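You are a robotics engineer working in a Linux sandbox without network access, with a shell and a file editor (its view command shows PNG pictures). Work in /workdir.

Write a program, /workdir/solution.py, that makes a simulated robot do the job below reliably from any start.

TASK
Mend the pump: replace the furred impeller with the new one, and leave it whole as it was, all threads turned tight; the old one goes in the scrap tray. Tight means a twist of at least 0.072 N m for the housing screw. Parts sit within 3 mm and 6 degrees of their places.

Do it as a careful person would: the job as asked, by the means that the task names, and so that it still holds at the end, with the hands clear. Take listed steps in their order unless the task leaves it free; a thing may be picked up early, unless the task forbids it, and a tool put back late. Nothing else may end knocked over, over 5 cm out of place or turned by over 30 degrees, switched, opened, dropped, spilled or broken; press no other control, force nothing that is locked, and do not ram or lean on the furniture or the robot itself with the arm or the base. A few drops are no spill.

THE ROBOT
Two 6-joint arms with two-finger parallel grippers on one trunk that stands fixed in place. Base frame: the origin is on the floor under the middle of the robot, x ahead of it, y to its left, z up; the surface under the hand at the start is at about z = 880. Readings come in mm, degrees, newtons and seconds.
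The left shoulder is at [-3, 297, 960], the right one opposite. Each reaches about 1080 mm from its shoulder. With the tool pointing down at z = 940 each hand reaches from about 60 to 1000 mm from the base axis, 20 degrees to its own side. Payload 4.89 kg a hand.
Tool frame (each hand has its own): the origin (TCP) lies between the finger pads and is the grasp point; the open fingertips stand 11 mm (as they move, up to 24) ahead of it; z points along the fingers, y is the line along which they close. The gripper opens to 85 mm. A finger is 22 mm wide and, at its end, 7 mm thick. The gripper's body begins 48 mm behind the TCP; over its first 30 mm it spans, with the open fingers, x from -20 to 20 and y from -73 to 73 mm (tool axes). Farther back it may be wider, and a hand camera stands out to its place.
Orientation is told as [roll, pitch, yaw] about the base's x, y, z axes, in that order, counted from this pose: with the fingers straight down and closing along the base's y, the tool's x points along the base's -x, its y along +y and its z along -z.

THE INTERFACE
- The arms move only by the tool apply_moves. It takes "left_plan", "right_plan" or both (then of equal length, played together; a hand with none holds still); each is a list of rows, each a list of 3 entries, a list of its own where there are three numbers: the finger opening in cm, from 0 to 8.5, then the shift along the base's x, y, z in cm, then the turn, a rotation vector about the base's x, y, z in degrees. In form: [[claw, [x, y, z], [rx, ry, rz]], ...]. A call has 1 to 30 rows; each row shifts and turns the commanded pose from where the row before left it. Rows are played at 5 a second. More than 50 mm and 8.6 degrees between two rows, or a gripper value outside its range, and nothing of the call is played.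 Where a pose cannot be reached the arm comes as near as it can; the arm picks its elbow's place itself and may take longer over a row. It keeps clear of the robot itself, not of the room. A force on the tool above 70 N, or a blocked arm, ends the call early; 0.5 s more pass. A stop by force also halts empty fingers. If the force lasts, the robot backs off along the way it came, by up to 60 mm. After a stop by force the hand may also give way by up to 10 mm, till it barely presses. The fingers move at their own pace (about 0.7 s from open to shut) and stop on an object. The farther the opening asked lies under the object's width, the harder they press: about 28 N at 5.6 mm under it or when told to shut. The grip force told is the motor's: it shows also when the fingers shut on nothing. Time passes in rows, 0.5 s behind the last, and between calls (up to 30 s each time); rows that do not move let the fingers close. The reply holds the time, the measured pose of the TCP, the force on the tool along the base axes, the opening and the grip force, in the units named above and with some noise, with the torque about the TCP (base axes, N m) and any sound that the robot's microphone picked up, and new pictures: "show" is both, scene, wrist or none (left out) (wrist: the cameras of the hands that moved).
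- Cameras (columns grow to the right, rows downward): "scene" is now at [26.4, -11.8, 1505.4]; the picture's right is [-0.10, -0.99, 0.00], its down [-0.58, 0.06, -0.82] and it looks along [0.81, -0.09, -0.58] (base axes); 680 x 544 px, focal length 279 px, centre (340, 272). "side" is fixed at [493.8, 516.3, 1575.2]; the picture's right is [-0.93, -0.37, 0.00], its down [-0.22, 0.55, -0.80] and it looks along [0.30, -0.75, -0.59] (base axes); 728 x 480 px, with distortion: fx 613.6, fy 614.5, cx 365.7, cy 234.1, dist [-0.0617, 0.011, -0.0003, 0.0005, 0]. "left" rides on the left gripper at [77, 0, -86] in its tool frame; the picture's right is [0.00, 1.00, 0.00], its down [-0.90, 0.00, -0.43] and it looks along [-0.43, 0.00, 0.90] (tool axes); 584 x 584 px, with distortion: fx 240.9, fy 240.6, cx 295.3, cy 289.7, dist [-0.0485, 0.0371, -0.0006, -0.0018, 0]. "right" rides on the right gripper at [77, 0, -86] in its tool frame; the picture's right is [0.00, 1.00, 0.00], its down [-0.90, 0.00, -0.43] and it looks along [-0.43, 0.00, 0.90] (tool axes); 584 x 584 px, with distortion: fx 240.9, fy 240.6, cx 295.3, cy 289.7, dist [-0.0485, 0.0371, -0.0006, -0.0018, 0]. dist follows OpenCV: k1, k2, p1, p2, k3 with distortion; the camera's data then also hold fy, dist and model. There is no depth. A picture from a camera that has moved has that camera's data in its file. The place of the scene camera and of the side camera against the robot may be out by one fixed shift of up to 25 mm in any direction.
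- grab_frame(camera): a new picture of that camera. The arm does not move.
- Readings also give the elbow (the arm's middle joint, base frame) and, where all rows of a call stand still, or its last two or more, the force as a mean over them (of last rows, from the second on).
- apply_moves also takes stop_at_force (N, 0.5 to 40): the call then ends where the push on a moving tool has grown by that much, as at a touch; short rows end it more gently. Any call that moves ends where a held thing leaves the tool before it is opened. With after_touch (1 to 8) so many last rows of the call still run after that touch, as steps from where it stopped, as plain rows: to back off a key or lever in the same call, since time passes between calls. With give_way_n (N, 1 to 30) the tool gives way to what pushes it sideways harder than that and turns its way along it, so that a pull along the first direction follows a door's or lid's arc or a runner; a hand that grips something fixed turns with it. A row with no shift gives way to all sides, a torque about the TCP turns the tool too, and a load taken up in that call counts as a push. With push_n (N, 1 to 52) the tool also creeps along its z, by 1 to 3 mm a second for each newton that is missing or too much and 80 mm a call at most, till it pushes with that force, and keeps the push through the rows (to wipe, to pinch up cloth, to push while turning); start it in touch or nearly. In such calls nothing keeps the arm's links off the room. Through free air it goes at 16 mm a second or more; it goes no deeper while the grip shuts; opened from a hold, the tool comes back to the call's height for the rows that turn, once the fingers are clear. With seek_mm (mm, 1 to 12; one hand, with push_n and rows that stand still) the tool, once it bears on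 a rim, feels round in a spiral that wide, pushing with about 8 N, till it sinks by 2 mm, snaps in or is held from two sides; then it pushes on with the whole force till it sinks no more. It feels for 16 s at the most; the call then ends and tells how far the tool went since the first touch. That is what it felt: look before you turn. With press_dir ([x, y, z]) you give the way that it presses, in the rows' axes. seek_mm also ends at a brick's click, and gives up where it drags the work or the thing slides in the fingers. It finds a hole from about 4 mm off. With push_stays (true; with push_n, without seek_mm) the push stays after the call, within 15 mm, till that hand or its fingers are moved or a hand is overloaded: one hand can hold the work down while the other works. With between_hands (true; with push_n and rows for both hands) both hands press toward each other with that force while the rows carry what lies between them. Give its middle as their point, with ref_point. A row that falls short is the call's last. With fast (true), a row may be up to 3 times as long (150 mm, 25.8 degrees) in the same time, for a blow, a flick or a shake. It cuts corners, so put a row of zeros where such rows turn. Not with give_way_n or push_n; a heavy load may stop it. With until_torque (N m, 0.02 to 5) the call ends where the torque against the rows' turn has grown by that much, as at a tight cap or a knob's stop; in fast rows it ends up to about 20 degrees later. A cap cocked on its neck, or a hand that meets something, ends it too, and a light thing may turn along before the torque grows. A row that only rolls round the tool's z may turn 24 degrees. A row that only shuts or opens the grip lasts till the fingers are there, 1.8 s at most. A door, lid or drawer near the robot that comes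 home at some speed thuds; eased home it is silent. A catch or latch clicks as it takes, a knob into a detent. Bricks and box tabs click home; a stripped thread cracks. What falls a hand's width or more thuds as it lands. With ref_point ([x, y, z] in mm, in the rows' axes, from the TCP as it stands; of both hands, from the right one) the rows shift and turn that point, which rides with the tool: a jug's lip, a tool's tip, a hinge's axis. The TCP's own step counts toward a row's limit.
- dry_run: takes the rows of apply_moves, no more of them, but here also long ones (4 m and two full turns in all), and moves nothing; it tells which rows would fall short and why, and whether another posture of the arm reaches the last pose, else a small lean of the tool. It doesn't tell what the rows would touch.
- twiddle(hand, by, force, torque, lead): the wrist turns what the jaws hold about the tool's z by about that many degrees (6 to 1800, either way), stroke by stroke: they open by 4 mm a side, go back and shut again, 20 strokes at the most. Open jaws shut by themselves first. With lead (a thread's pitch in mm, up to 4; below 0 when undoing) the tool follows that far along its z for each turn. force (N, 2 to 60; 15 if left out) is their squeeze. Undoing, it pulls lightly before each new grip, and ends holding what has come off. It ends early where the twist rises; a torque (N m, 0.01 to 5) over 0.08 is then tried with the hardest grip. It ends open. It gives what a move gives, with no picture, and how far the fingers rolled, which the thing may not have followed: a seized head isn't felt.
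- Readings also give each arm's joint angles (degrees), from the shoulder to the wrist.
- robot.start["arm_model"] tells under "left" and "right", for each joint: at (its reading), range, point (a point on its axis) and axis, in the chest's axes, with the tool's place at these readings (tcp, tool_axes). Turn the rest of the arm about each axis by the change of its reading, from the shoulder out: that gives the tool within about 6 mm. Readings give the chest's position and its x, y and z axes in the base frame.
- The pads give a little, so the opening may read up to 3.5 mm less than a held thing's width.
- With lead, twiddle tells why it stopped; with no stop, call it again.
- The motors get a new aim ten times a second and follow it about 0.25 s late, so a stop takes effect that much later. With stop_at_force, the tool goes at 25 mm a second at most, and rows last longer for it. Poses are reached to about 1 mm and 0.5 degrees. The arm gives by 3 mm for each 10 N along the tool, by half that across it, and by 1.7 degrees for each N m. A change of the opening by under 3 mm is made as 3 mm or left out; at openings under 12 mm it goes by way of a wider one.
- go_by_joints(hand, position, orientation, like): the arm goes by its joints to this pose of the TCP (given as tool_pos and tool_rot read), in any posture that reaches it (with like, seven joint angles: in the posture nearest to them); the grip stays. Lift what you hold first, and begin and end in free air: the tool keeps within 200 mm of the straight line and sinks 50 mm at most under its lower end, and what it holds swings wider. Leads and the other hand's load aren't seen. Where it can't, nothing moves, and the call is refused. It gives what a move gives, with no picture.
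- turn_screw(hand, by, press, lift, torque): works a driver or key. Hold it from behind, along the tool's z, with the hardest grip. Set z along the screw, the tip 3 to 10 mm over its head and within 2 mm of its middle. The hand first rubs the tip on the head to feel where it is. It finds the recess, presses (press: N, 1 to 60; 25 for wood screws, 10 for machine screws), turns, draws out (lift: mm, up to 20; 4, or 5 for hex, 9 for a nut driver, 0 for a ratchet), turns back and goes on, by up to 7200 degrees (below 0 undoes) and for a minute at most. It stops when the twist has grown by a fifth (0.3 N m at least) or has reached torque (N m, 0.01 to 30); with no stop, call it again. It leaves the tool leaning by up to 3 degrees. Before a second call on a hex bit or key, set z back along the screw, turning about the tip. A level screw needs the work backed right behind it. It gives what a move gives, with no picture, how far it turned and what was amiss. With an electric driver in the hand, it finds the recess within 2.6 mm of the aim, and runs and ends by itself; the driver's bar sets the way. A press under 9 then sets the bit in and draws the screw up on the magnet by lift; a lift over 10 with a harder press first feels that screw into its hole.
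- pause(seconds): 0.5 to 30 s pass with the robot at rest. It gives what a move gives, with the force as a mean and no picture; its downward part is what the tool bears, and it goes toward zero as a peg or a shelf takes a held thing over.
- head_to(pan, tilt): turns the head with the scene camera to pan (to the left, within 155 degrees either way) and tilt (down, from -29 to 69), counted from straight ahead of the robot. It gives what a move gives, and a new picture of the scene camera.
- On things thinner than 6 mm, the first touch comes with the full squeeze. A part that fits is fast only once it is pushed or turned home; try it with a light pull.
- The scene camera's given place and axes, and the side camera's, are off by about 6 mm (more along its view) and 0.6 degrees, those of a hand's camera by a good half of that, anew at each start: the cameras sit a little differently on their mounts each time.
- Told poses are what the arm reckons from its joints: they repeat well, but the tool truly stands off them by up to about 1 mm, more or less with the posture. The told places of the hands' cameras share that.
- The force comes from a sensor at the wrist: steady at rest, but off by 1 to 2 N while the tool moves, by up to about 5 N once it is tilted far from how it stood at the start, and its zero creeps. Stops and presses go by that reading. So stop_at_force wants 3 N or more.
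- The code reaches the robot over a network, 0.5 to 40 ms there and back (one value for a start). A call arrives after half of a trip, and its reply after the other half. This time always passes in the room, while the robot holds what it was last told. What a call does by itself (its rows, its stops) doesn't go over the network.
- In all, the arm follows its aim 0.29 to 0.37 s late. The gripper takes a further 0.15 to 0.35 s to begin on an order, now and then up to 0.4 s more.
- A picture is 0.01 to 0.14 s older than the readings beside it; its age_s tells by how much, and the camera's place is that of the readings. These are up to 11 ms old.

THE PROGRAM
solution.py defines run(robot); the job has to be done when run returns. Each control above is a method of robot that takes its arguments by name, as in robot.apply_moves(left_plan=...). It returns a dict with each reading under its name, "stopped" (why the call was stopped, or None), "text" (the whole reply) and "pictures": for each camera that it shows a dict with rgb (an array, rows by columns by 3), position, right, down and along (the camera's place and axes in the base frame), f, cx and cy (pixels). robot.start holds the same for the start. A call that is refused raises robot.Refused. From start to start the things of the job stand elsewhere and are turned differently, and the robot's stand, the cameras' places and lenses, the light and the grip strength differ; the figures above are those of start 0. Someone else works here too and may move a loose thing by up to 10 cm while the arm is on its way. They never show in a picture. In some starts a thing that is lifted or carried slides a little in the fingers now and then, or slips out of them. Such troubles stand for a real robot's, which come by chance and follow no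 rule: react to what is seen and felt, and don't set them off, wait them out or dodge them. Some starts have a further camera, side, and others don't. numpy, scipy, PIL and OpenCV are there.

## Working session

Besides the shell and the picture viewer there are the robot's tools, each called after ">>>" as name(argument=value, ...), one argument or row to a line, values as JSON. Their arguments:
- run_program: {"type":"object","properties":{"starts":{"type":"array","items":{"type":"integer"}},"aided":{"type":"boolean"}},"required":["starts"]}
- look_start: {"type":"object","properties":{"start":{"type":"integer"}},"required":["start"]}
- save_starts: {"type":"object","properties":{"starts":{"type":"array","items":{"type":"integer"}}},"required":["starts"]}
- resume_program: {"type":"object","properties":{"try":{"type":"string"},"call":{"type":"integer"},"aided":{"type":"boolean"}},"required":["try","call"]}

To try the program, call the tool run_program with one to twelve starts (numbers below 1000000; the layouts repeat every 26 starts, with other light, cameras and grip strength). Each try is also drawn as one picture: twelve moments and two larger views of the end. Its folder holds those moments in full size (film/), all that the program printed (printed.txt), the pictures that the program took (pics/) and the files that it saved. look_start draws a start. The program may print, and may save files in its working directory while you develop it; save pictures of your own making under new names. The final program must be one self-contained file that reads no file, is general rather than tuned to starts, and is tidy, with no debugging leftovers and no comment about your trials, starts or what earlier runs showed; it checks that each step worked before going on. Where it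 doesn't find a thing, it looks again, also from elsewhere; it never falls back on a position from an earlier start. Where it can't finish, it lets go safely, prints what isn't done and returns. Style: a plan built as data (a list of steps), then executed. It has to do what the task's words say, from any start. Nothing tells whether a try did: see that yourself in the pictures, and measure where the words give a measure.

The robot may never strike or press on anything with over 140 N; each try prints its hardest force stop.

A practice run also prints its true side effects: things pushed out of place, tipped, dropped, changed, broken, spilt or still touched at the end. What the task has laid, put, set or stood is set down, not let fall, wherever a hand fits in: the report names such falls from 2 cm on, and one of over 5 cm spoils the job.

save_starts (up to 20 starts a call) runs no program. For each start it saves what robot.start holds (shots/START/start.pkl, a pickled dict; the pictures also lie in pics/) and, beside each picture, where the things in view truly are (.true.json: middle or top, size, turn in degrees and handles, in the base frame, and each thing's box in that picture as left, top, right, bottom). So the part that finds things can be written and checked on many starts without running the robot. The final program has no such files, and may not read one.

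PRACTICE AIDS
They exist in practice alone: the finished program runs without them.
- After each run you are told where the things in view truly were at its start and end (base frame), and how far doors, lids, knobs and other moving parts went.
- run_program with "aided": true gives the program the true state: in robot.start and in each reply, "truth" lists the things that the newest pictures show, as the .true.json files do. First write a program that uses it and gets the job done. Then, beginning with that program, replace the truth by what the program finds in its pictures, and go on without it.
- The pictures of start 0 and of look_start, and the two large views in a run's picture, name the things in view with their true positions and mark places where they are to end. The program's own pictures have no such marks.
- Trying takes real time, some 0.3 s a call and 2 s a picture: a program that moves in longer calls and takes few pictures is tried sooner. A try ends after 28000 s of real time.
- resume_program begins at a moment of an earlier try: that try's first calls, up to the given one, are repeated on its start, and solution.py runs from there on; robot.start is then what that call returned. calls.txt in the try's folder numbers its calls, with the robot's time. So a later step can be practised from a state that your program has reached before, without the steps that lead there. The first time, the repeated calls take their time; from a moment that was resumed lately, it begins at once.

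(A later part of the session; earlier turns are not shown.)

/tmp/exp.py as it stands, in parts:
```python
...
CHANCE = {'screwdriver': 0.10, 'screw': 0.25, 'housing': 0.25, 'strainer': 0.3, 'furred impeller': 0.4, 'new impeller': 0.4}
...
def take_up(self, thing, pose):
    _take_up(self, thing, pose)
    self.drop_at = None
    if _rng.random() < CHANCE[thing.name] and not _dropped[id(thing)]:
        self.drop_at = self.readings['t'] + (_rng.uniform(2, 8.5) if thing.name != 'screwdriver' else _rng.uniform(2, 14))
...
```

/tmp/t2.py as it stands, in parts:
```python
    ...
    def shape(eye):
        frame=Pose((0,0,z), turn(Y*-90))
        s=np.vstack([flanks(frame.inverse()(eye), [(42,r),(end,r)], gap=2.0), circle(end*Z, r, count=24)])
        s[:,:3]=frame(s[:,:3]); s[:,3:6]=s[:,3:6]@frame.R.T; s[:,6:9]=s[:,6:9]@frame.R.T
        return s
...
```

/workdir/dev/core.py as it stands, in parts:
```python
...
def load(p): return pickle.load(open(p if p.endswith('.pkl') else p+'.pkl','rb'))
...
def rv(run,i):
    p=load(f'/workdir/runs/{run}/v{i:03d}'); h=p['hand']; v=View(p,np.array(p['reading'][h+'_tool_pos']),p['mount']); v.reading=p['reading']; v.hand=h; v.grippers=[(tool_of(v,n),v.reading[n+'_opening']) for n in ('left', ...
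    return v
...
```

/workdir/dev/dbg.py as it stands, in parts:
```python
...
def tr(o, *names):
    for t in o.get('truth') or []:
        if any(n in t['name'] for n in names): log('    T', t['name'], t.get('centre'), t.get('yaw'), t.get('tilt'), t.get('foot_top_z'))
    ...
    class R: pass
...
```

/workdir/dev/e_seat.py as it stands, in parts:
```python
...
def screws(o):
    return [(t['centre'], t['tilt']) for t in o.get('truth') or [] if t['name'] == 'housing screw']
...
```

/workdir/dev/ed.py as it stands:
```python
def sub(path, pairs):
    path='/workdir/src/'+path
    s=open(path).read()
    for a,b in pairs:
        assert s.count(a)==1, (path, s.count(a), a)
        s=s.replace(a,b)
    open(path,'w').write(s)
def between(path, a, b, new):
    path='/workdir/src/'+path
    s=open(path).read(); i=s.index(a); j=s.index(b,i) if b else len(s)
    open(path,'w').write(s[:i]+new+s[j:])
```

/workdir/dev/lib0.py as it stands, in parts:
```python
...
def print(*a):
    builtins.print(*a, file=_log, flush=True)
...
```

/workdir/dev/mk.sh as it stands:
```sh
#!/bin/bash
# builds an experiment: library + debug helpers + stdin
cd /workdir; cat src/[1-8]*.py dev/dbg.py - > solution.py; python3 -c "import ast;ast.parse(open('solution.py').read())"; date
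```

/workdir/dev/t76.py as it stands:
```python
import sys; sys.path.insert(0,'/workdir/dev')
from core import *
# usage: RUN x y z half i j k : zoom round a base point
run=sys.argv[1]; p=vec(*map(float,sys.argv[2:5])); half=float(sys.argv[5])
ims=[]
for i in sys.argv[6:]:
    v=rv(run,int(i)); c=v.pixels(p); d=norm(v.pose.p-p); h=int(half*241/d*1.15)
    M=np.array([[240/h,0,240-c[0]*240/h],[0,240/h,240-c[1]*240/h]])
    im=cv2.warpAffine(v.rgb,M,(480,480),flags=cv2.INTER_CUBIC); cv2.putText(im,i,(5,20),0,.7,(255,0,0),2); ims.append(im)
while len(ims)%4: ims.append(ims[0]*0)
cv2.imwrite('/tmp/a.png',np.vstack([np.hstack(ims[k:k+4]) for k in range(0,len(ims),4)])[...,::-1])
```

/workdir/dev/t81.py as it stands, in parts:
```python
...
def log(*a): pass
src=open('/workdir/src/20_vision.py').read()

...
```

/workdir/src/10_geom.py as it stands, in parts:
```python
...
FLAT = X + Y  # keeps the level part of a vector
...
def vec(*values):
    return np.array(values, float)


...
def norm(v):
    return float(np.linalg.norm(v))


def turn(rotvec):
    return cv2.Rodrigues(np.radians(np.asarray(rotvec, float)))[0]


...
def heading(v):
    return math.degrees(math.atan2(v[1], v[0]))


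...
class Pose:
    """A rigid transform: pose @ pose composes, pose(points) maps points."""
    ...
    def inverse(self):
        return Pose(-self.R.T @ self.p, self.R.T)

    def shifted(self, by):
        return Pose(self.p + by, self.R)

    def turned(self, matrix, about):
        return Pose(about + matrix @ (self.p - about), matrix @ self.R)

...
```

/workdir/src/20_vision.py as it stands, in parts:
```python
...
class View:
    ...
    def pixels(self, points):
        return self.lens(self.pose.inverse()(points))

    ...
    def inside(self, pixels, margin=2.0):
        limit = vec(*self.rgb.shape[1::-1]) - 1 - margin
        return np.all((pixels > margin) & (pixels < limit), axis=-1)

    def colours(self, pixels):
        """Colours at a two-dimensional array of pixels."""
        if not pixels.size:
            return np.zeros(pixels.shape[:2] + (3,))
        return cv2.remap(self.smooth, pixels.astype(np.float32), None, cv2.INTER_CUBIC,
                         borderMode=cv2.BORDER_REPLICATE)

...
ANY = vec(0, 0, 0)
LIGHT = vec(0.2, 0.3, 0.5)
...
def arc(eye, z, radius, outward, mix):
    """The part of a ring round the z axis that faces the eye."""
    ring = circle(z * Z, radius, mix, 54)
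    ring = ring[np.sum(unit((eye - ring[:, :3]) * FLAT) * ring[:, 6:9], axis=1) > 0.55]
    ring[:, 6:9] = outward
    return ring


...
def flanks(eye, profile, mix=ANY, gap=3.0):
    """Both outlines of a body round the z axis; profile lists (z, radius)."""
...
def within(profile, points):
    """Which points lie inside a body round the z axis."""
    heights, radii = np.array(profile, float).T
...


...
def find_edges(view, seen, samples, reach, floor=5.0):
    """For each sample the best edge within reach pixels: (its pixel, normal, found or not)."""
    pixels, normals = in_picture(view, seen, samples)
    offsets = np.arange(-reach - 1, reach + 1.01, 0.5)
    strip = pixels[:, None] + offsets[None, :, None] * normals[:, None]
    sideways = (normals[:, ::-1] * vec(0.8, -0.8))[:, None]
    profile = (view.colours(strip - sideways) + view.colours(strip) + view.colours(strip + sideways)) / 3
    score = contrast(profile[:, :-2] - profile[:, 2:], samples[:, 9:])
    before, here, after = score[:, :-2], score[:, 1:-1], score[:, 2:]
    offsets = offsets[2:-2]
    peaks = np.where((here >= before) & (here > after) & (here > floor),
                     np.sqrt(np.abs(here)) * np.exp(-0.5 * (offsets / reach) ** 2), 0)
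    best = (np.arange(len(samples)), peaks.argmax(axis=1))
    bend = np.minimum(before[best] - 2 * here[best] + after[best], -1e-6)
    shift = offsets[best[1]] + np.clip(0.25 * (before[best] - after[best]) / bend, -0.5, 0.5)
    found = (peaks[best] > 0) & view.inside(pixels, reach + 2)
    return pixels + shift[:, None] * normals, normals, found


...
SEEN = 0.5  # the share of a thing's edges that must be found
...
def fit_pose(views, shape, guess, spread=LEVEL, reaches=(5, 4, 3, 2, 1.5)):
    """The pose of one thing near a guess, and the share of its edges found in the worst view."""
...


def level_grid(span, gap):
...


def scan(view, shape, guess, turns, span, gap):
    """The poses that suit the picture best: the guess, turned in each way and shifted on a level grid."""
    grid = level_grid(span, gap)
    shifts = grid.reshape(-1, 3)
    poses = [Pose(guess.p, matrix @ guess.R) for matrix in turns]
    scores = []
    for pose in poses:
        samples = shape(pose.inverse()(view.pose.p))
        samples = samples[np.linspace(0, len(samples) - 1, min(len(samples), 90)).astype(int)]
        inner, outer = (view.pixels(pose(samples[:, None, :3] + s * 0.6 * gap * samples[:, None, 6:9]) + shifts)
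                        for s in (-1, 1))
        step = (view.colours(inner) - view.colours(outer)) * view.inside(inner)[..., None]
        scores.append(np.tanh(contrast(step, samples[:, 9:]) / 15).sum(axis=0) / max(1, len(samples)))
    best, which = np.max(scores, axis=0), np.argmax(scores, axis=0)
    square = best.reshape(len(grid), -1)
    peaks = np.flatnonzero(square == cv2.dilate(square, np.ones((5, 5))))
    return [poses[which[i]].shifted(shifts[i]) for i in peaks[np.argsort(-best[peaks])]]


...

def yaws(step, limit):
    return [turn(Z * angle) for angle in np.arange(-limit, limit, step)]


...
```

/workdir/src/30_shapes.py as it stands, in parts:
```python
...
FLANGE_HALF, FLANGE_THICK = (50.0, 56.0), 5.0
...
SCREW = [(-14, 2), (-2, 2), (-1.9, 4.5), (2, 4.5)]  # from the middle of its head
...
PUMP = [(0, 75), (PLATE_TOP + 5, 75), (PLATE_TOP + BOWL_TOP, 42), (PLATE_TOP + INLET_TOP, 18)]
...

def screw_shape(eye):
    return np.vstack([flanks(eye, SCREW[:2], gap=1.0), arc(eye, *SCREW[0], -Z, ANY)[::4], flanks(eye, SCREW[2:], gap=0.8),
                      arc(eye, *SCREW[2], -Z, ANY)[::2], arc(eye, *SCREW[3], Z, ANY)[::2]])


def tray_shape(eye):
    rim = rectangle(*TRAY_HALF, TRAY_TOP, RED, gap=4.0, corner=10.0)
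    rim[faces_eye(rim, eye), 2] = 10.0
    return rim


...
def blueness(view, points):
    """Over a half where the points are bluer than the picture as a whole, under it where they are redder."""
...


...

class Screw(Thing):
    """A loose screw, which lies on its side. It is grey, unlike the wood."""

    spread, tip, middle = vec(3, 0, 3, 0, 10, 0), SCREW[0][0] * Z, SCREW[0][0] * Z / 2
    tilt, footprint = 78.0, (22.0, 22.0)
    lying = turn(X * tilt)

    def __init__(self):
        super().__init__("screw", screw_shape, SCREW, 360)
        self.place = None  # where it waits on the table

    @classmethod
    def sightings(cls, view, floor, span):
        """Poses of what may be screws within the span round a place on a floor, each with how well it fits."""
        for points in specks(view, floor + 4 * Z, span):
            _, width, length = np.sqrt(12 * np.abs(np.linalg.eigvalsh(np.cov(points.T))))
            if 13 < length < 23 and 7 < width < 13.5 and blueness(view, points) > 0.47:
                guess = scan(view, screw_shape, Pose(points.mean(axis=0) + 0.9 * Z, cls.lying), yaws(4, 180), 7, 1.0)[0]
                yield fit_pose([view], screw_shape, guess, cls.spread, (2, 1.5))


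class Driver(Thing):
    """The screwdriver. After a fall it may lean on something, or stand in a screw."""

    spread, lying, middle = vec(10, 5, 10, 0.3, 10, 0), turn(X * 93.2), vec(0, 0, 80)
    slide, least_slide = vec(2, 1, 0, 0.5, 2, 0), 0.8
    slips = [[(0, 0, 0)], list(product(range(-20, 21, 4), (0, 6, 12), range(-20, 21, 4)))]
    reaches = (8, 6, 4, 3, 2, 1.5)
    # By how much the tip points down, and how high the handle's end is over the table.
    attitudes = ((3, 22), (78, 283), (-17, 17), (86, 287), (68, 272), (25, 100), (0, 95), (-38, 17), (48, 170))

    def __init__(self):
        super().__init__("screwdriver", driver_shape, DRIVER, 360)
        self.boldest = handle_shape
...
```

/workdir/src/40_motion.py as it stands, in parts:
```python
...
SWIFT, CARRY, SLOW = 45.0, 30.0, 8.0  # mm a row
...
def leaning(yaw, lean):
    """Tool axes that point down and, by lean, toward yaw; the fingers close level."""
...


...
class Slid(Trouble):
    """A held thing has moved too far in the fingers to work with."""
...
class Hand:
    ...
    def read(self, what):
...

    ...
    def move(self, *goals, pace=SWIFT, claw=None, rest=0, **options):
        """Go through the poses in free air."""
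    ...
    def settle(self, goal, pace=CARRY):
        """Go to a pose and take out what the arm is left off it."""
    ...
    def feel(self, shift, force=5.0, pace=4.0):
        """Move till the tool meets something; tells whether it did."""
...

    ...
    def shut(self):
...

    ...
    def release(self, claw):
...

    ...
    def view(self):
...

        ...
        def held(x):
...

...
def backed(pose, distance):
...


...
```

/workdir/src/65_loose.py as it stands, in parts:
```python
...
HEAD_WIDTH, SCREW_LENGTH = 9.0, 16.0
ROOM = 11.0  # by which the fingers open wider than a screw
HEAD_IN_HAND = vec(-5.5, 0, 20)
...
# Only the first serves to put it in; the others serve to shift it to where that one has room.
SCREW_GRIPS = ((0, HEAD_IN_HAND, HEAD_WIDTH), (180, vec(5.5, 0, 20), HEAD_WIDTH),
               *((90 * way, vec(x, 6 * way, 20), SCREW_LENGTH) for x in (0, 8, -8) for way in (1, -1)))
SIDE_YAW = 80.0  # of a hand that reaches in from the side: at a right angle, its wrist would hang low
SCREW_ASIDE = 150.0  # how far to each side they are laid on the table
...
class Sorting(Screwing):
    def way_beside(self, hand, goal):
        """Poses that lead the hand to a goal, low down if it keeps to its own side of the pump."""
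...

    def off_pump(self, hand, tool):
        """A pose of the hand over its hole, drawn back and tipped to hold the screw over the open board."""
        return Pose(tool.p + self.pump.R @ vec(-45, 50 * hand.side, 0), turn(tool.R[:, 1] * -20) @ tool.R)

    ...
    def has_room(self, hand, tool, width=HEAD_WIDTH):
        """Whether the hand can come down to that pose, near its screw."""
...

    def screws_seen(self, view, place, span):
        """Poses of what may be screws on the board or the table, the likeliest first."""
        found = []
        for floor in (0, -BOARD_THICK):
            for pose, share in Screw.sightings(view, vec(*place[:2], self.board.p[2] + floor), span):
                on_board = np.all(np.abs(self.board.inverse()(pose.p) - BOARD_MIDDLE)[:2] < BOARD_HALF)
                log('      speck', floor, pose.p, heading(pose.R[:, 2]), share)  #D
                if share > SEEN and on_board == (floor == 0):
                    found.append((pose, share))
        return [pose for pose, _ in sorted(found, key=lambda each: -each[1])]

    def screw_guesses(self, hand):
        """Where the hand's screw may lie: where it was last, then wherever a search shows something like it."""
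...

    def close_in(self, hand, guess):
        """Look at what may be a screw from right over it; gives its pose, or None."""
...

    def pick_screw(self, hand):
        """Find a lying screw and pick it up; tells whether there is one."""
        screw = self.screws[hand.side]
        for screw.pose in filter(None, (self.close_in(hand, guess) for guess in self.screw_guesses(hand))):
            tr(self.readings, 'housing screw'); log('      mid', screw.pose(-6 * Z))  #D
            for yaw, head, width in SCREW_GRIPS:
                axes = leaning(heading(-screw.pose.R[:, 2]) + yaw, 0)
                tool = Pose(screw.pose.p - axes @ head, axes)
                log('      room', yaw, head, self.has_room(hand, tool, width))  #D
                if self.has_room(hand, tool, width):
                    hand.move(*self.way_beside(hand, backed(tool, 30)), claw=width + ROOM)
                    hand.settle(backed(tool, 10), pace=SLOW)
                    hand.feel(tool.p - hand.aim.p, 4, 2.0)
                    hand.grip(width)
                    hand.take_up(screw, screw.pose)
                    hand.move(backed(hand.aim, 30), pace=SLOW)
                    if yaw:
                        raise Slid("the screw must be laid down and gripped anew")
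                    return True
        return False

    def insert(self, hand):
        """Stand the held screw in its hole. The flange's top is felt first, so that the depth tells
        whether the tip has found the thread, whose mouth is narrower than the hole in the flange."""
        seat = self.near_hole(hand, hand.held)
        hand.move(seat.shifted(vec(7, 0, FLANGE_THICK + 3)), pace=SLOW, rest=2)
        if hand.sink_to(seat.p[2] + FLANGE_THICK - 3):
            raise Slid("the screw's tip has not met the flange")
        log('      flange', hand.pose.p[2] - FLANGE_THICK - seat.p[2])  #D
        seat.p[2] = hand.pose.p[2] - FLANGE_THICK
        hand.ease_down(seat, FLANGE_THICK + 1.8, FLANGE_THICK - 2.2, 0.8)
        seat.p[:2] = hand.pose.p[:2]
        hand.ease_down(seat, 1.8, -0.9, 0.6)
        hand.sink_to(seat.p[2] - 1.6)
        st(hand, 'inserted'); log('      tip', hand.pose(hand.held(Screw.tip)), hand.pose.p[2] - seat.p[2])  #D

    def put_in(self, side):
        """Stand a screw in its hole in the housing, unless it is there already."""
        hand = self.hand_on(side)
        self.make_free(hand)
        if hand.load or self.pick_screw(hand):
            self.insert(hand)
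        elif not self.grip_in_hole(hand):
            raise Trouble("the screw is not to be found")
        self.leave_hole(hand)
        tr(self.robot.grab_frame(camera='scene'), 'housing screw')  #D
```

```bash
cd /workdir && cat > /tmp/e3.py <<'EOF'
import sys; sys.path.insert(0,'dev')
from ed import *
between('20_vision.py','    best, which = np.max(scores, axis=0), np.argmax(scores, axis=0)\n    square','def yaws(','''    return [poses[which].shifted(shift) for _, which, shift in peaks(np.reshape(scores, (len(poses), *grid.shape[:2])), grid, 5)]


def peaks(scores, grid, size):
    """The peaks in several maps of scores over a grid, the highest first: the score, the map and the place of each."""
    best, which = np.max(scores, axis=0), np.argmax(scores, axis=0)
    tops = best == cv2.dilate(best, np.ones((size, size)))
    return sorted(zip(best[tops], which[tops], grid[tops]), key=lambda peak: -peak[0])


def standing_out(view, grid):
    """How much each point of a level grid differs from the ground round it, and how much darker it is; up to 1."""
    picture = np.clip(60 * np.log(view.colours(view.pixels(grid)).clip(0) + 20) - 120, 0, 255).astype(np.uint8)
    off = (cv2.medianBlur(picture, 21).astype(np.float32) - picture) / 16
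    dark = cv2.morphologyEx(off[..., 0].clip(0, 1), cv2.MORPH_CLOSE, np.ones((3, 3)))
    return np.abs(off).max(axis=2).clip(0, 1), dark


def box_means(values, gap, matrix, box):
    """For each point of a level grid, the mean over a box (middle, half size) laid at that point and turned."""
    mask = np.all(np.abs((level_grid(21, gap) @ matrix)[..., :2] - box[:2]) < box[2:], axis=-1)
    return cv2.filter2D(values, -1, mask / mask.sum())


''')
sub('20_vision.py',[('''    return [poses[which].shifted(shift) for _, which, shift in peaks(np.reshape(scores, (len(poses), *grid.shape[:2])), grid, 5)]
''','''    scores = np.reshape(scores, (len(poses), *grid.shape[:2]))
    return [poses[which].shifted(shift) for _, which, shift in peaks(scores, grid, 5)]
'''),('''        peaks = np.where((here''','''        peaks = np.where((here''') if False else ('''    peaks = np.where((here >= before) & (here > after) & (here > floor),
                     np.sqrt(np.abs(here)) * np.exp(-0.5 * (offsets / reach) ** 2), 0)
    best = (np.arange(len(samples)), peaks.argmax(axis=1))''','''    merit = np.where((here >= before) & (here > after) & (here > floor),
                     np.sqrt(np.abs(here)) * np.exp(-0.5 * (offsets / reach) ** 2), 0)
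    best = (np.arange(len(samples)), merit.argmax(axis=1))'''),('found = (peaks[best] > 0)','found = (merit[best] > 0)')])
between('30_shapes.py','def screw_shape(eye):','def tray_shape','''def screw_shape(eye):
    return np.vstack([flanks(eye, SCREW[:2], -LIGHT, 1.0), arc(eye, *SCREW[0], -Z, -LIGHT)[::4],
                      flanks(eye, SCREW[2:], ANY, 0.8), arc(eye, *SCREW[2], -Z, ANY)[::2],
                      arc(eye, *SCREW[3], Z, ANY)[::2]])


''')
between('30_shapes.py','class Screw(Thing):','class Driver(Thing):','''class Screw(Thing):
    """A loose screw, which lies on its side. It is grey, unlike the wood, and its shaft is dark."""

    spread, tip, middle = vec(3, 0, 3, 0, 10, 0), SCREW[0][0] * Z, SCREW[0][0] * Z / 2
    tilt, footprint = 78.0, (22.0, 22.0)
    lying = turn(X * tilt)
    # Seen from above: boxes on its head, on its shaft, and on the ground at its ends and its sides.
    head, shaft = (0, 0, 4, 1.6), (0, 8, 1.5, 5)
    ground = ((0, -7, 4, 1.5), (0, 19, 3, 1.5), (6.5, 10, 2, 4), (-6.5, 10, 2, 4), (9, 0, 1.5, 3), (-9, 0, 1.5, 3))

    def __init__(self):
        super().__init__("screw", screw_shape, SCREW, 360)
        self.place = None  # where it waits on the table

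    @classmethod
    def sightings(cls, view, floor, span, gap=0.8):
        """Poses of what may be screws within the span round a place on a floor, each with how well it fits."""
        grid, turns, scores = floor + 3.5 * Z + level_grid(span + 15, gap), yaws(12, 180), []
        odd, dark = standing_out(view, grid)
        searched = view.inside(view.pixels(grid), 12) & (np.abs(grid - floor).max(axis=-1) < span)
        for matrix in turns:
            body = box_means(odd, gap, matrix, cls.head) + box_means(dark, gap, matrix, cls.shaft)
            ground = [box_means(odd, gap, matrix, box) for box in cls.ground]
            scores.append(searched * ((body - np.minimum(*ground[:2])) / 2 - np.mean(ground, axis=0)))
        for score, which, place in peaks(scores, grid, 25)[:8]:
            if score > 0.4:
                guess = scan(view, screw_shape, Pose(place + 1.4 * Z, turns[which] @ cls.lying), yaws(3, 12), 3, 0.7)[0]
                pose, share = fit_pose([view], screw_shape, guess, cls.spread, (3, 2, 1.5))
                if blueness(view, pose(np.linspace(cls.tip, 0 * Z, 14))) > 0.44:
                    yield pose, (score + share) / 2


''')
sub('65_loose.py',[('''                log('      speck', floor, pose.p, heading(pose.R[:, 2]), share)  #D
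                if share > SEEN and on_board == (floor == 0):
''','''                hidden = within(PUMP, self.board.inverse()(np.linspace(pose.p, view.pose.p, 50))).any()
                if share > SEEN and on_board == (floor == 0) and not hidden:
                    log('      speck', floor, pose.p, heading(pose.R[:, 2]), share)  #D
'''),
('''((0, HEAD_IN_HAND, HEAD_WIDTH), (180, vec(5.5, 0, 20), HEAD_WIDTH),
''','''((0, HEAD_IN_HAND, HEAD_WIDTH),
               *((yaw, vec(x, 0, 20), HEAD_WIDTH) for x in (0, 7, -7) for yaw in (0, 180)),
'''),
('turn(tool.R[:, 1] * -20)','turn(tool.R[:, 1] * -40)'),
('''        hand.move(seat.shifted(vec(7, 0, FLANGE_THICK + 3)), pace=SLOW, rest=2)
''','''        hand.move(seat.shifted(vec(7, 0, 20)), pace=20)
        hand.move(seat.shifted(vec(7, 0, FLANGE_THICK + 3)), pace=SLOW, rest=2)
'''),
('''        if hand.load or self.pick_screw(hand):''','''        if hand.load or any(self.pick_screw(hand) for _ in self.likely_screws(hand)):'''),
])
between('65_loose.py','    def pick_screw(self, hand):','    def insert(','''    def pick_screw(self, hand, guess):
        """Pick up what may be a lying screw, with the first grip that has room; tells whether it is held."""
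        screw, pose = self.screws[hand.side], self.close_in(hand, guess)
        if not pose:
            return False
        tr(self.readings, 'housing screw'); log('      mid', pose(-6 * Z))  #D
        for yaw, head, width in SCREW_GRIPS:
            axes = leaning(heading(-pose.R[:, 2]) + yaw, 0)
            tool = Pose(pose.p - axes @ head, axes)
            if self.has_room(hand, tool, width):
                log('      room', yaw, head)  #D
                break
        else:
            return False
        hand.move(*self.way_beside(hand, backed(tool, 30)), claw=width + ROOM)
        hand.settle(backed(tool, 10), pace=SLOW)
        hand.feel(tool.p - hand.aim.p, 4, 2.0)
        if abs(hand.shut() - width) < 3:
            hand.take_up(screw, pose)
        else:
            hand.release(width + ROOM)
        hand.move(backed(hand.aim, 30), pace=SLOW)
        if hand.load and head is not HEAD_IN_HAND:
            raise Slid("the screw must be laid down and gripped anew")
        return hand.load is screw

''')
sub('65_loose.py',[('any(self.pick_screw(hand) for _ in self.likely_screws(hand))','any(self.pick_screw(hand, guess) for guess in self.screw_guesses(hand))')])
EOF
python3 /tmp/e3.py && cat > dev/t95.py <<'EOF'
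import sys,time; sys.path.insert(0,'/workdir/dev')
from core import *
def log(*a): pass
import re
part=int(sys.argv[1]); rng=np.random.default_rng(0); res=[]
boards={}
for n,(run,i,c,S,d) in enumerate(pickle.load(open('/tmp/screwcases.pkl','rb'))):
    off=rng.uniform(-1,1,3)*FLAT
    if n%2!=part or d>160 and c[2]<888 and n%8>1: continue
    if run not in boards:
        st=eval(open(sorted(glob.glob(f'runs/{run}/step_*'),key=lambda f:int(f.split('_')[-1][:-4]))[5]).read()); boards[run]=Pose(st['board'][1],np.array(st['board'][2]))
    class J: board=boards[run]
    v=rv(run,i); span=30 if d<160 else 140
    r=Sorting.screws_seen(J,v,c+off*span/2,span)
    e=[round(norm((p(-6*Z)-c)[:2]),1) for p in r]
    k=[j for j,x in enumerate(e) if x<9]
    res.append((d<160,k[0] if k else -1))
    if not k or k[0]>(0 if d<160 else 2) or d<160 and e[0]>2: print(run,i,c,round(d),e)
print(Counter(res))
EOF
(python3 dev/t95.py 0 > /tmp/o0 & python3 dev/t95.py 1 > /tmp/o1; wait); cat /tmp/o0 /tmp/o1
```

```text
      speck -10.0 [ 661.41 -269.58  883.58] 112.82 0.61101466
      speck -10.0 [682.44  28.26 883.6 ] -100.63 0.6589883
      speck -10.0 [ 668.88 -119.58  883.32] 108.62 0.58212143
      speck -10.0 [682.7  179.99 883.39] -99.67 0.65796095
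      speck -10.0 [ 666.86 -120.8   883.35] 103.78 0.7267114
      speck -10.0 [684.38  77.39 884.48] -105.37 0.69506943
      speck -10.0 [ 664.15 -221.8   884.59] 99.4 0.7112901
      speck -10.0 [527.23  61.14 884.19] -176.5 0.58260965
      speck -10.0 [631.48 -73.64 884.14] 101.12 0.6681872
      speck -10.0 [543.95  62.17 884.2 ] 2.63 0.5526025
      speck -10.0 [632.47 229.24 884.19] -99.4 0.7433517
      speck -10.0 [633.15 239.78 884.22] 94.39 0.61485857
      speck -10.0 [732.02  29.54 884.05] -97.93 0.7642868
      speck -10.0 [ 721.29 -271.83  883.95] 102.34 0.62072456
      speck -10.0 [ 680.11 -170.94  884.12] 105.85 0.7481416
      speck -10.0 [ 730.91 -273.09  884.25] 104.63 0.7201798
      speck 0 [733.37 128.38 893.1 ] -115.81 0.6076453
      speck -10.0 [681.77 180.96 883.2 ] -109.63 0.8262458
      speck -10.0 [ 682.78 -119.82  883.12] 96.9 0.75587964
      speck -10.0 [682.83 130.81 883.7 ] -97.03 0.75837815
      speck -10.0 [ 682.23 -169.65  883.69] 98.93 0.83809054
      speck -10.0 [ 679.97 -270.59  883.81] 104.87 0.7362684
      speck 0 [ 808.04 -195.36  894.26] -51.95 0.6327256
      speck -10.0 [632.15 -72.97 884.3 ] 99.95 0.6736958
      speck -10.0 [ 812.3  -209.18  884.04] -69.19 0.53728974
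      speck -10.0 [633.54 231.69 884.26] -95.69 0.72449076
      speck -10.0 [ 663.22 -266.02  884.16] 113.18 0.7431928
      speck -10.0 [ 665.12 -266.19  884.24] 103.85 0.7340442
      speck -10.0 [ 662.81 -132.34  884.3 ] 103.57 0.7161023
      speck -10.0 [653.63 -67.06 884.44] -118.69 0.74507654
      speck -10.0 [653.69 -65.62 884.54] -118.63 0.6513141
      speck -10.0 [615.18  94.08 883.05] 2.6 0.6322373
      speck -10.0 [669.44 210.95 883.22] -137.8 0.6055714
      speck -10.0 [622.68 148.75 883.16] 10.83 0.52010614
      speck -10.0 [ 657.52 -188.15  885.15] -57.27 0.7118008
      speck 0 [ 805.54 -194.79  894.7 ] -55.07 0.5835125
      speck -10.0 [628.78 -69.35 884.72] 102.58 0.745796
      speck -10.0 [ 806.8  -202.88  884.73] 105.57 0.6504184
      speck -10.0 [532.39  62.32 884.77] 40.4 0.5817624
      speck -10.0 [551.7   45.38 884.88] 39.29 0.51087767
      speck -10.0 [ 680.98 -170.89  884.97] 101.98 0.75840473
      speck -10.0 [726.45  -3.35 884.41] 88.81 0.88316464
      speck -10.0 [726.95  -3.47 884.44] 90.53 0.74198043
      speck -10.0 [ 675.79 -272.09  884.74] 88.65 0.61148274
      speck -10.0 [ 673.84 -276.55  884.57] 103.1 0.70139945
054_start376 61 [ 678. -282.  883.] 159 [2.8]
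      speck -10.0 [681.93  -7.07 884.48] -88.85 0.6591686
      speck -10.0 [683.88 177.65 883.83] -91.77 0.70035356
      speck -10.0 [600.95 118.2  883.85] -35.08 0.5814852
      speck -10.0 [683.36 178.89 883.83] -97.15 0.7382642
      speck -10.0 [685.82 -97.19 883.69] -81.03 0.6278779
      speck -10.0 [681.44 128.   885.56] -114.82 0.68689525
      speck -10.0 [681.91 133.28 885.42] -104.51 0.6961388
      speck -10.0 [682.12 180.67 885.4 ] -96.3 0.73606074
      speck -10.0 [682.1  181.12 885.26] -103.39 0.7515588
      speck -10.0 [667.32 143.08 885.36] 76.34 0.71875393
      speck -10.0 [ 681.1  -267.06  884.45] 95.06 0.64465106
      speck -10.0 [681.11  31.26 884.43] -101.0 0.7232264
      speck 0 [ 733.29 -114.16  894.72] -105.07 0.54322875
      speck -10.0 [ 684.91 -123.13  884.75] 101.58 0.6109096
      speck -10.0 [605.73 -15.52 884.84] 83.5 0.51030445
      speck -10.0 [682.89 180.38 884.78] -97.34 0.66802406
      speck 0 [729.17 138.51 894.69] -64.57 0.67617226
      speck -10.0 [595.89 178.51 884.85] -103.23 0.5536786
054_start382 81 [727. 144. 893.] 299 [135.9]
054_start382 83 [ 684. -130.  883.] 122 []
      speck 0 [727.81 137.65 894.8 ] -75.03 0.61537886
      speck -10.0 [ 682.79 -124.99  884.83] 99.65 0.70932186
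      speck 0 [864.6  101.01 893.93] -114.01 0.57517934
054_start383 47 [763.  60. 893.] 296 [113.9]
      speck 0 [856.56  97.68 893.96] -125.24 0.60764974
      speck 0 [875.69 125.64 893.83] -138.01 0.56093276
054_start383 52 [763.  60. 893.] 299 [105.8, 136.2]
      speck 0 [878.73 100.86 893.72] -153.64 0.53896916
      speck -10.0 [898.22 119.19 883.73] 49.2 0.5368558
054_start383 57 [763.  60. 893.] 276 [128.6, 142.3]
      speck 0 [762.17  54.27 893.86] -90.68 0.6962052
      speck -10.0 [592.67 -12.13 883.83] -126.88 0.59489965
      speck -10.0 [601.7   65.82 883.73] -26.22 0.54070514
      speck -10.0 [573.38   4.44 883.87] 28.76 0.5127194
      speck 0 [ 750.74 -140.53  894.22] -68.59 0.6315186
      speck -10.0 [601.28 -25.58 884.28] -26.12 0.55348563
      speck -10.0 [ 600.93 -114.8   884.5 ] 35.49 0.60729873
      speck -10.0 [ 949.28 -131.57  884.21] -104.44 0.7239572
054_start384 46 [ 751. -134.  893.] 281 [199.9]
      speck 0 [ 753.17 -139.74  894.17] -70.77 0.74789923
      speck -10.0 [ 600.92 -116.88  884.28] 35.8 0.5960715
      speck -10.0 [652.26 -16.33 884.2 ] -105.75 0.66085505
      speck 0 [ 755.64 -139.19  894.24] -73.67 0.61629534
      speck 0 [ 752.85 -139.92  894.24] -72.78 0.6758214
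      speck -10.0 [649.92 -18.96 884.28] -121.33 0.54044867
      speck -10.0 [681.52 130.2  884.3 ] -99.05 0.7170643
      speck -10.0 [674.82  94.16 884.29] 86.19 0.5739553
      speck -10.0 [675.08  94.   884.32] 81.55 0.66660583
      speck 0 [ 751.08 -140.18  894.28] -69.88 0.6211041
      speck -10.0 [686.86 160.73 883.69] 71.51 0.72856975
      speck -10.0 [ 682.4  -171.78  883.68] 100.22 0.6976391
      speck -10.0 [631.02 227.87 884.8 ] -111.83 0.67924285
      speck -10.0 [631.47 231.04 884.82] -101.34 0.7177498
      speck -10.0 [631.86 -69.82 884.8 ] -80.22 0.69651425
      speck -10.0 [ 714.21 -265.07  883.96] 85.99 0.6475651
      speck -10.0 [ 749.1  -236.21  883.8 ] -128.49 0.523177
      speck 0 [771.88  19.99 894.22] -20.47 0.6374266
      speck -10.0 [768.17  28.71 884.1 ] -19.68 0.6478342
      speck -10.0 [710.63  96.57 883.87] -53.81 0.54922855
      speck -10.0 [679.29  42.97 883.72] -79.6 0.64874065
054_start388 68 [804.  -7. 893.] 283 [137.6, 55.9, 47.5, 145.3]
      speck 0 [808.19  -2.1  893.7 ] 66.92 0.6757546
      speck 0 [803.18  -1.14 893.82] 95.67 0.6684004
      speck -10.0 [ 648.83 -163.98  883.86] -105.17 0.59502417
      speck -10.0 [630.26  69.26 883.86] -30.78 0.63982296
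      speck -10.0 [765.43  38.59 883.83] 9.95 0.52966654
      speck 0 [806.46  -1.62 893.6 ] 74.22 0.7087064
      speck -10.0 [738.99  56.78 883.82] -21.42 0.65779877
      speck -10.0 [975.58  -3.46 884.16] 161.07 0.5272633
Counter({(True, 0): 37, (False, 0): 29, (False, -1): 6, (False, 1): 1, (True, -1): 1})
      speck -10.0 [ 659.72 -268.13  883.69] 94.76 0.7267178
      speck -10.0 [ 479.41 -120.95  883.68] -54.96 0.5239361
      speck -10.0 [ 709.5  -308.83  883.62] 58.86 0.6531484
      speck -10.0 [ 718.89 -310.48  883.38] 129.02 0.50331473
      speck -10.0 [ 661.43 -272.    883.52] 104.77 0.7262105
      speck 0 [ 854.73 -238.47  893.43] 105.2 0.6529463
      speck -10.0 [ 672.78 -119.39  883.46] 88.86 0.6507913
      speck -10.0 [683.   179.94 883.45] -98.07 0.69221497
      speck -10.0 [682.87  79.47 884.47] -99.26 0.7057229
      speck -10.0 [ 695.2  -244.21  884.4 ] 110.22 0.7383037
      speck -10.0 [ 693.77 -245.22  884.45] 110.56 0.72405803
      speck 0 [ 712.39 -194.08  894.42] 117.06 0.5326271
      speck -10.0 [537.75  59.94 884.31] 28.76 0.59248596
      speck -10.0 [630.73 -74.06 884.  ] 98.04 0.6383585
      speck -10.0 [633.1  -72.02 884.1 ] 99.01 0.7237969
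      speck -10.0 [731.86  29.71 884.09] -99.9 0.73445845
      speck -10.0 [681.55 131.16 884.19] -102.46 0.6859875
      speck -10.0 [ 731.2  -270.39  884.24] 109.99 0.6687819
      speck -10.0 [ 608.94 -197.79  884.08] -127.14 0.5371786
      speck -10.0 [732.74  29.54 884.34] -99.68 0.70847684
      speck 0 [ 855.77 -245.44  893.18] -74.76 0.5058042
      speck 0 [ 857.28 -162.53  893.29] 90.17 0.5463597
      speck -10.0 [ 680.9  -115.69  883.28] 87.27 0.62309194
      speck -10.0 [ 860.91 -258.6   882.98] -76.6 0.5093632
      speck -10.0 [683.49 181.16 883.22] -99.45 0.7644409
      speck -10.0 [719.59 156.15 883.11] 95.04 0.5163731
      speck -10.0 [719.53 204.95 883.09] 95.32 0.51518804
      speck -10.0 [682.05 131.05 883.68] -98.48 0.69241965
      speck -10.0 [683.23  29.   883.77] -98.42 0.6943772
      speck 0 [ 735.46 -168.23  894.31] -89.68 0.5500497
      speck -10.0 [ 601.16 -112.83  884.37] 32.41 0.6096351
      speck -10.0 [ 682.77 -170.58  884.42] 93.92 0.6711273
      speck -10.0 [683.32 126.39 884.35] -111.58 0.57056427
      speck -10.0 [687.1  136.25 884.35] 97.07 0.56609386
052_start359 54 [684. 136. 883.] 159 [4.4, 6.8]
      speck 0 [ 808.9  -118.3   893.95] 85.46 0.5447452
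      speck 0 [708.53 -63.81 894.22] -127.19 0.52451295
      speck -10.0 [632.95 -68.9  884.28] 108.08 0.67031074
      speck -10.0 [631.23 -72.22 884.28] 101.74 0.7183181
      speck -10.0 [681.89  28.83 884.27] -99.69 0.7408787
      speck -10.0 [681.95 179.35 884.25] -97.43 0.6780276
      speck -10.0 [682.63  76.43 883.82] -104.73 0.60341966
      speck -10.0 [594.27 -33.67 883.8 ] 84.75 0.5207242
      speck -10.0 [594.27 -49.15 883.83] -84.93 0.52393377
      speck -10.0 [632.49 230.32 884.58] -102.55 0.77124214
      speck -10.0 [653.71 -65.8  884.54] -118.32 0.6836432
      speck -10.0 [687.95 150.76 883.07] 170.0 0.508173
053_start369 48 [674. 209. 883.] 237 [62.5]
      speck -10.0 [ 651.62 -178.47  885.1 ] 107.36 0.57749146
      speck -10.0 [ 657.   -188.71  885.12] -63.55 0.6090059
      speck 0 [722.87 -58.87 894.84] -98.27 0.5571039
      speck 0 [ 711.28 -190.98  894.9 ] 115.48 0.54876554
      speck -10.0 [630.89 -68.11 884.62] 109.11 0.78040504
      speck -10.0 [ 712.99 -204.46  884.92] 115.25 0.5577328
      speck -10.0 [682.09 178.9  884.18] -102.3 0.7280383
      speck -10.0 [ 731.42 -265.61  884.41] 108.36 0.6444471
      speck -10.0 [ 730.57 -269.7   884.43] 103.89 0.7377726
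      speck -10.0 [679.72  24.73 884.67] -110.93 0.7805879
      speck -10.0 [680.03  29.98 884.57] -101.63 0.67614233
      speck -10.0 [ 676.22 -276.87  884.54] 101.95 0.7055772
      speck -10.0 [688.12 -97.55 883.84] -87.12 0.6296501
      speck -10.0 [685.6 -97.1 883.8] -82.58 0.58499146
      speck -10.0 [686.47 -86.41 883.83] 72.87 0.5384065
      speck -10.0 [681.71 178.92 883.87] 80.26 0.72967696
      speck -10.0 [680.71 132.9  885.55] -111.99 0.67239386
      speck -10.0 [685.77 143.66 885.42] 70.35 0.6532781
      speck -10.0 [701.67 111.16 885.46] 149.55 0.55499643
      speck -10.0 [701.75 112.03 885.46] 145.81 0.5473965
      speck -10.0 [ 682.25 -170.85  885.43] 100.64 0.7629607
      speck -10.0 [679.59 181.49 885.4 ] -111.03 0.75462085
      speck -10.0 [ 670.94 -123.25  885.32] 97.51 0.8263375
      speck -10.0 [ 678.64 -268.16  884.44] 88.02 0.68039536
      speck -10.0 [ 680.02 -271.11  884.39] 100.19 0.74518347
      speck -10.0 [ 683.93 -122.83  884.85] 107.53 0.67306
      speck 0 [729.43 138.96 894.75] -69.63 0.5588813
054_start382 80 [727. 144. 893.] 272 []
054_start382 82 [727. 144. 893.] 325 []
      speck 0 [722.24 144.08 894.65] 118.61 0.5743697
      speck 0 [729.45 138.6  894.6 ] -74.15 0.7035238
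      speck -10.0 [674.95 263.5  884.79] -56.92 0.64231265
      speck -10.0 [658.81 308.58 884.68] -104.02 0.532884
054_start382 95 [727. 144. 893.] 309 [136.1, 182.9]
      speck 0 [723.43 104.34 893.75] -43.67 0.5401095
      speck -10.0 [925.89  49.61 884.06] -160.0 0.590603
      speck -10.0 [683.12 152.17 883.36] 114.05 0.582116
054_start383 48 [763.  60. 893.] 274 [168.6, 116.4, 65.3]
      speck -10.0 [676.96  -1.69 883.49] -56.54 0.56122816
      speck -10.0 [612.76  -0.84 883.74] -4.55 0.6175895
054_start383 54 [763.  60. 893.] 299 [167.4, 105.8]
      speck 0 [761.66  54.13 893.69] -92.32 0.70926046
      speck -10.0 [719.16 -48.92 883.77] 91.51 0.55189437
      speck -10.0 [668.3  160.85 883.74] -54.55 0.58216965
054_start383 62 [763.  60. 893.] 247 [144.2]
      speck 0 [ 750.65 -140.75  894.31] -70.01 0.65324616
      speck -10.0 [ 719.5  -201.66  884.28] 92.06 0.53835905
      speck -10.0 [ 717.87 -108.74  884.26] 110.51 0.5042842
054_start384 47 [ 751. -134.  893.] 258 [79.9, 36.8]
      speck -10.0 [639.06 -15.34 884.15] -103.64 0.57725275
      speck -10.0 [615.94 -22.9  884.24] -160.21 0.5020002
054_start384 51 [ 751. -134.  893.] 231 [166.4, 171.9]
      speck -10.0 [681.   130.22 884.26] -102.21 0.64287966
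      speck 0 [ 750.91 -140.48  894.27] -71.35 0.63060975
054_start384 125 [ 751. -134.  893.] 118 [2.2]
      speck -10.0 [ 683.03 -167.19  883.84] 109.46 0.7492439
      speck -10.0 [687.39 160.14 883.64] 74.66 0.6317818
      speck -10.0 [686.29 150.12 883.55] -81.52 0.53059804
      speck -10.0 [ 682.15 -170.73  883.55] -79.61 0.72130466
      speck -10.0 [ 682.05 -170.09  883.59] -80.45 0.72585785
      speck -10.0 [628.78 228.02 884.8 ] -95.82 0.70440793
      speck -10.0 [630.84 -72.37 884.81] 103.37 0.75880486
      speck 0 [804.56  -1.07 893.85] 79.89 0.69610727
      speck -10.0 [654.43 -30.82 883.97] -19.05 0.577827
      speck -10.0 [627.99 127.69 883.9 ] -56.88 0.5789927
054_start388 69 [804.  -7. 893.] 242 [227.2]
      speck 0 [804.6   -1.43 893.75] 98.77 0.5745296
      speck 0 [804.19  -1.66 893.84] 83.32 0.73235106
Counter({(True, 0): 37, (False, 0): 24, (False, -1): 10, (False, 1): 1})
```

```bash
cd /workdir && awk '/^STEP fit the housing/{d=1} /^STEP put in the left/{d=0} d' runs/054_start381/log.txt | grep -v "sink\|^    T [^p]\|      fit" | cut -c1-170 | head -50; echo; awk '/^STEP fit the new/{d=1} /^STEP fit the strainer/{d=0} d' runs/054_start384/log.txt | grep -v "sink\|^    T [^n]" | cut -c1-170 | head -40
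```

```text
STEP fit the housing t 666.6
  pic 68 right
grip for housing 0 0 8.0
  pic 69 right
    T pump housing [650.0, -120.0, 922.0] -89.0 0 [880.0, 964.0]
grip t 680.4 right [659.0, -119.4, 963.8] [0.1, 0.0, 26.3] F [-0.8, 0.0, -0.3] T [0.0, -0.14, 0.02] op 31.2 21.8 J 83.8 -11.2 
  pic 70 right
      in hand housing jump 7.92 [-0.65  0.    0.3 ] [-0.61  0.    0.3 ] 5.76 pad -0.69 0.8
    T pump housing [786.0, -120.0, 1063.0] -84.0 1 [1020.0, 1105.0]
      reckoned [ 794.13 -119.61 1019.88]
      ease 0 False [-0.19  0.1   7.5 ] [0.6 0.3 3.4] [ 0.01 -0.01 -0.12]
      ease 1 False [0.11 0.9  7.  ] [1.  1.1 3.3] [-0.15  0.04 -0.11]
      ease 2 False [-0.39 -0.4   7.7 ] [ 1.8 -0.2  1.8] [ 0.14  0.02 -0.06]
      ease 3 False [-0.19  0.1   7.1 ] [1.4 0.5 2. ] [-0.04  0.03 -0.05]
      ease 4 False [-0.09  0.1   6.8 ] [0.4 0.6 3.9] [-0.08 -0.03  0.03]
      ease 5 False [ 0.81 -0.3   7.1 ] [1.2 1.2 3.3] [-0.15  0.05 -0.06]
      ease 6 False [-0.29  0.2  11.7 ] [ 0.5 -1.2  1.7] [ 0.03 -0.13 -0.09]
      ease 7 False [ 0.14 -0.02  6.9 ] [0.5 0.9 3. ] [-0.09  0.01  0.  ]
      ease 8 False [ 1.14  1.08 13.6 ] [0.2 0.  3.7] [-0.14 -0.13  0.02]
      ease 9 False [-0.79  0.78 12.  ] [ 0.8 -0.3  1.9] [ 0.09 -0.07 -0.03]
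      ease 10 False [ 0.49 -0.28  6.8 ] [-0.2  1.3  3. ] [-0.14 -0.04  0.01]
      ease 11 False [ 0.39  1.22 12.9 ] [-0.5  0.6  2. ] [-0.18 -0.08 -0.01]
      ease 12 False [-0.04 -0.07  6.7 ] [1.2 0.9 3.1] [-0.12  0.08  0.  ]
      ease 13 False [ 0.86  0.13 13.5 ] [-1.6  0.2  2.1] [-0.07  0.12 -0.07]
      ease 14 False [0.2 0.9 6.5] [0.7 0.7 2.7] [ 0.02 -0.09  0.  ]
      ease 15 False [-0.6 -1.4 13.6] [-0.4  0.5  2.2] [-0.04 -0.06  0.01]
TROUBLE the housing does not go down on its seat t 924.2
    T pump housing [784.0, -122.0, 1008.0] -90.0 4 [961.0, 1054.0]
    T pump motor [795.0, -120.0, 934.0] -90.0 0 [890.0, 978.0]
STEP fit the housing t 933.1
  pic 71 right
      in hand housing jump 7.28 [ 4.09 -0.    3.39] [-0.7  -0.    3.25] 1.38 pad 2.09 0.78
    T pump housing [784.0, -120.0, 1058.0] -89.0 4 [1011.0, 1104.0]
      reckoned [ 795.07 -119.24 1015.93]
      ease 0 True [0.53 0.42 3.11] [-0.2  0.   0.2] [ 0.03 -0.02  0.04]
   STOP right 967.5 stopped in row 5 (right hand): the force on the tool changed by as much as was asked; the commanded pose now lies on the row's line, as far along as t
put t 967.5 right [798.5, -118.6, 1043.3] [0.2, 3.2, 18.2] F [0.7, -0.4, -0.3] T [0.05, -0.06, 0.06] op 30.4 22.1 J 37.2 -5.6 stopped in row 5 (right hand): the force on 
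      left [0.49 0.65 0.01]
  pic 72 right
  pic 73 right
SEAT housing [ 0.12  0.52 -0.23] 0.03 0.03 0.9
    T pump housing [786.0, -120.0, 998.0] -90.0 0 [956.0, 1040.0]

STEP fit the new impeller t 647.4
  pic 63 right
  pic 64 right
plate [795.19 -20.09 955.35] 0.21 0.8
  pic 65 right
      fit new impeller [ 714.19 -173.25  888.04] -5.9 18.7 share 0.89 colour 1.0
grip for new impeller 0 0 8.0
  pic 66 right
      fit new impeller [ 714.17 -173.3   888.48] -5.9 18.7 share 0.86 colour 1.0
    T new impeller [710.0, -173.0, 901.0] -37.0 19 [877.0, 925.0]
grip t 671.0 right [702.1, -173.5, 924.2] [-7.0, -17.6, 21.8] F [-0.9, -0.2, 0.2] T [0.02, -0.08, 0.07] op 15.6 43.7 J 99.0 -10.2 
  pic 67 right
      in hand new impeller jump 1.67 [ 0.81 -0.    0.19] [1.44 0.   0.18] -0.31 pad -0.1 0.67
    T new impeller [796.0, -20.0, 1004.0] -31.0 0 [990.0, 1018.0]
      reckoned [795.63 -19.56 990.9 ]
   STOP right 684.2 stopped in row 7 (right hand): the force on the tool changed by as much as was asked; the commanded pose now lies on the row's line, as far along as t
put t 684.2 right [794.8, -20.2, 1014.1] [-0.1, -0.4, 26.5] F [0.3, 0.6, -0.6] T [-0.07, 0.04, 0.03] op 15.6 43.1 J 33.8 -7.2 stopped in row 7 (right hand): the force on 
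      left [-0.17 -0.07 21.05]
   STOP right 690.4 stopped in row 2 (right hand): it sank and bears again, or is held from two sides; the commanded pose is now the measured one
seek t 691.3 right [795.7, -19.5, 993.9] [-0.1, -0.1, 26.5] F [-0.1, 0.7, -0.2] T [-0.08, -0.02, 0.04] op 15.1 43.8 J 35.9 -7.1 
    X right joints allow a turn about the tool's z of: [180.0, -160.0]
      left [0.56 0.55 0.85]
  pic 68 right
  pic 69 right
plate [795.17 -20.23 955.35] 0.16 0.71
      fit new impeller [795.7  -19.62 955.84] -7.5 0.0 share 0.94 colour 1.0
SEAT new impeller [0.53 0.6  0.5 ] -7.71 0.04 0.94
    T new impeller [796.0, -19.0, 969.0] -38.0 0 [956.0, 983.0]
TROUBLE the new impeller does not sit right t 703.0
    T new impeller [796.0, -19.0, 969.0] -38.0 0 [956.0, 983.0]
STEP fit the new impeller t 703.0
  pic 70 right
      fit new impeller [795.38 -19.75 956.45] -7.7 0.2 share 0.95 colour 1.0
grip for new impeller 0 0 8.0
  pic 71 right
      fit new impeller [795.48 -19.61 956.36] -7.9 0.2 share 0.87 colour 1.0
      fit new impeller [795.8  -19.39 955.35] -7.9 0.0 share 0.86 colour 1.0
    T new impeller [796.0, -19.0, 969.0] -38.0 0 [956.0, 983.0]
grip t 715.5 right [795.9, -19.4, 993.4] [0.1, -0.2, 28.4] F [-0.1, 0.3, 0.3] T [-0.04, -0.02, 0.03] op 14.8 44.1 J 36.2 -9.1 
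  pic 72 right
```

```bash
cd /workdir && tail -22 runs/054_start377/log.txt | grep -v "^    T [^c]" | cut -c1-140 | head -14; n=$(ls runs/054_start377/v*.pkl | tail -1 | sed 's/.*v0*//; s/.pkl//'); python3 dev/t76.py 054_start377 760 110 900 140 $n && python3 -c "
import cv2; im=cv2.imread('/tmp/a.png'); cv2.imwrite('/tmp/a.png', im[:, :480])"
```

```text
STEP take out the left screw t 392.6
  pic 38 left
      fit screwdriver [860.67  99.93 906.84] -94.9 92.8 share 0.89 colour 1.0
TROUBLE no hand can get at the screwdriver t 394.0
    T cross screwdriver [759.0, 109.0, 898.0] 175.0 173 [870.0, 925.0]
```

View /tmp/a.png

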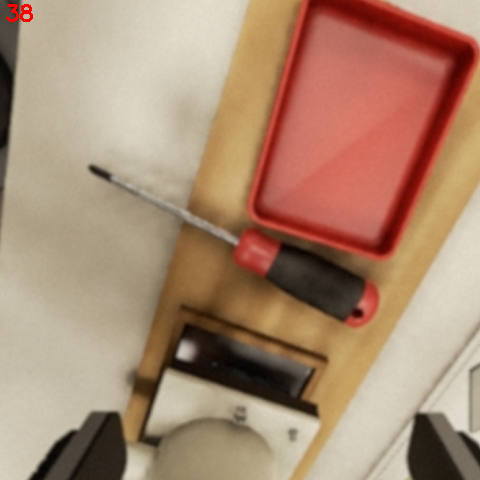

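```bash
cd /workdir && cp -r src src_bak055 && timeout 500 python3 dev/mock.py "[0,3]" "[('s0',990),('s1',990)]" | cut -c1-140; cat dev/drop.py > /tmp/exp.py && cat >> /tmp/exp.py <<'EOF'
CHANCE.update({'screwdriver': 0.0, 'screw': 0.33, 'housing': 0.0, 'strainer': 0.0, 'furred impeller': 0.0, 'new impeller': 0.0})
EOF
dev/mk.sh < /tmp/exp.py
```

```text
start 0
   CLOSE right new 338 [-114. -145.  -48.]
Done: the pump has its new impeller and both screws are tight.
   t 956 calls 500 pics 106 [np.float64(6.877136212022342), np.float64(6.877142653424282)] {'housing': [795.0, -120.0, 956.0], 'strainer': [
start 3
   (slips) s0
Trying to put in the left screw: the screw has slipped out of the left hand.
   (slips) s1
Trying to put in the left screw: the screw has slipped out of the left hand.
Trying to put in the left screw: the screw is not to be found.
Trying to put in the left screw: the screw is not to be found.
Trying to put in the left screw: the screw is not to be found.
Not done: put in the left screw; put in the right screw; tighten the left screw; tighten the right screw; put the screwdriver back; clear th
   t 820 calls 406 pics 115 [12.0, 12.0] {'housing': [745.0, 80.0, 956.0], 'strainer': [745.0, 80.0, 956.0], 'old': [755.0, 270.0, 894.0], '
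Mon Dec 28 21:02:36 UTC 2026
```

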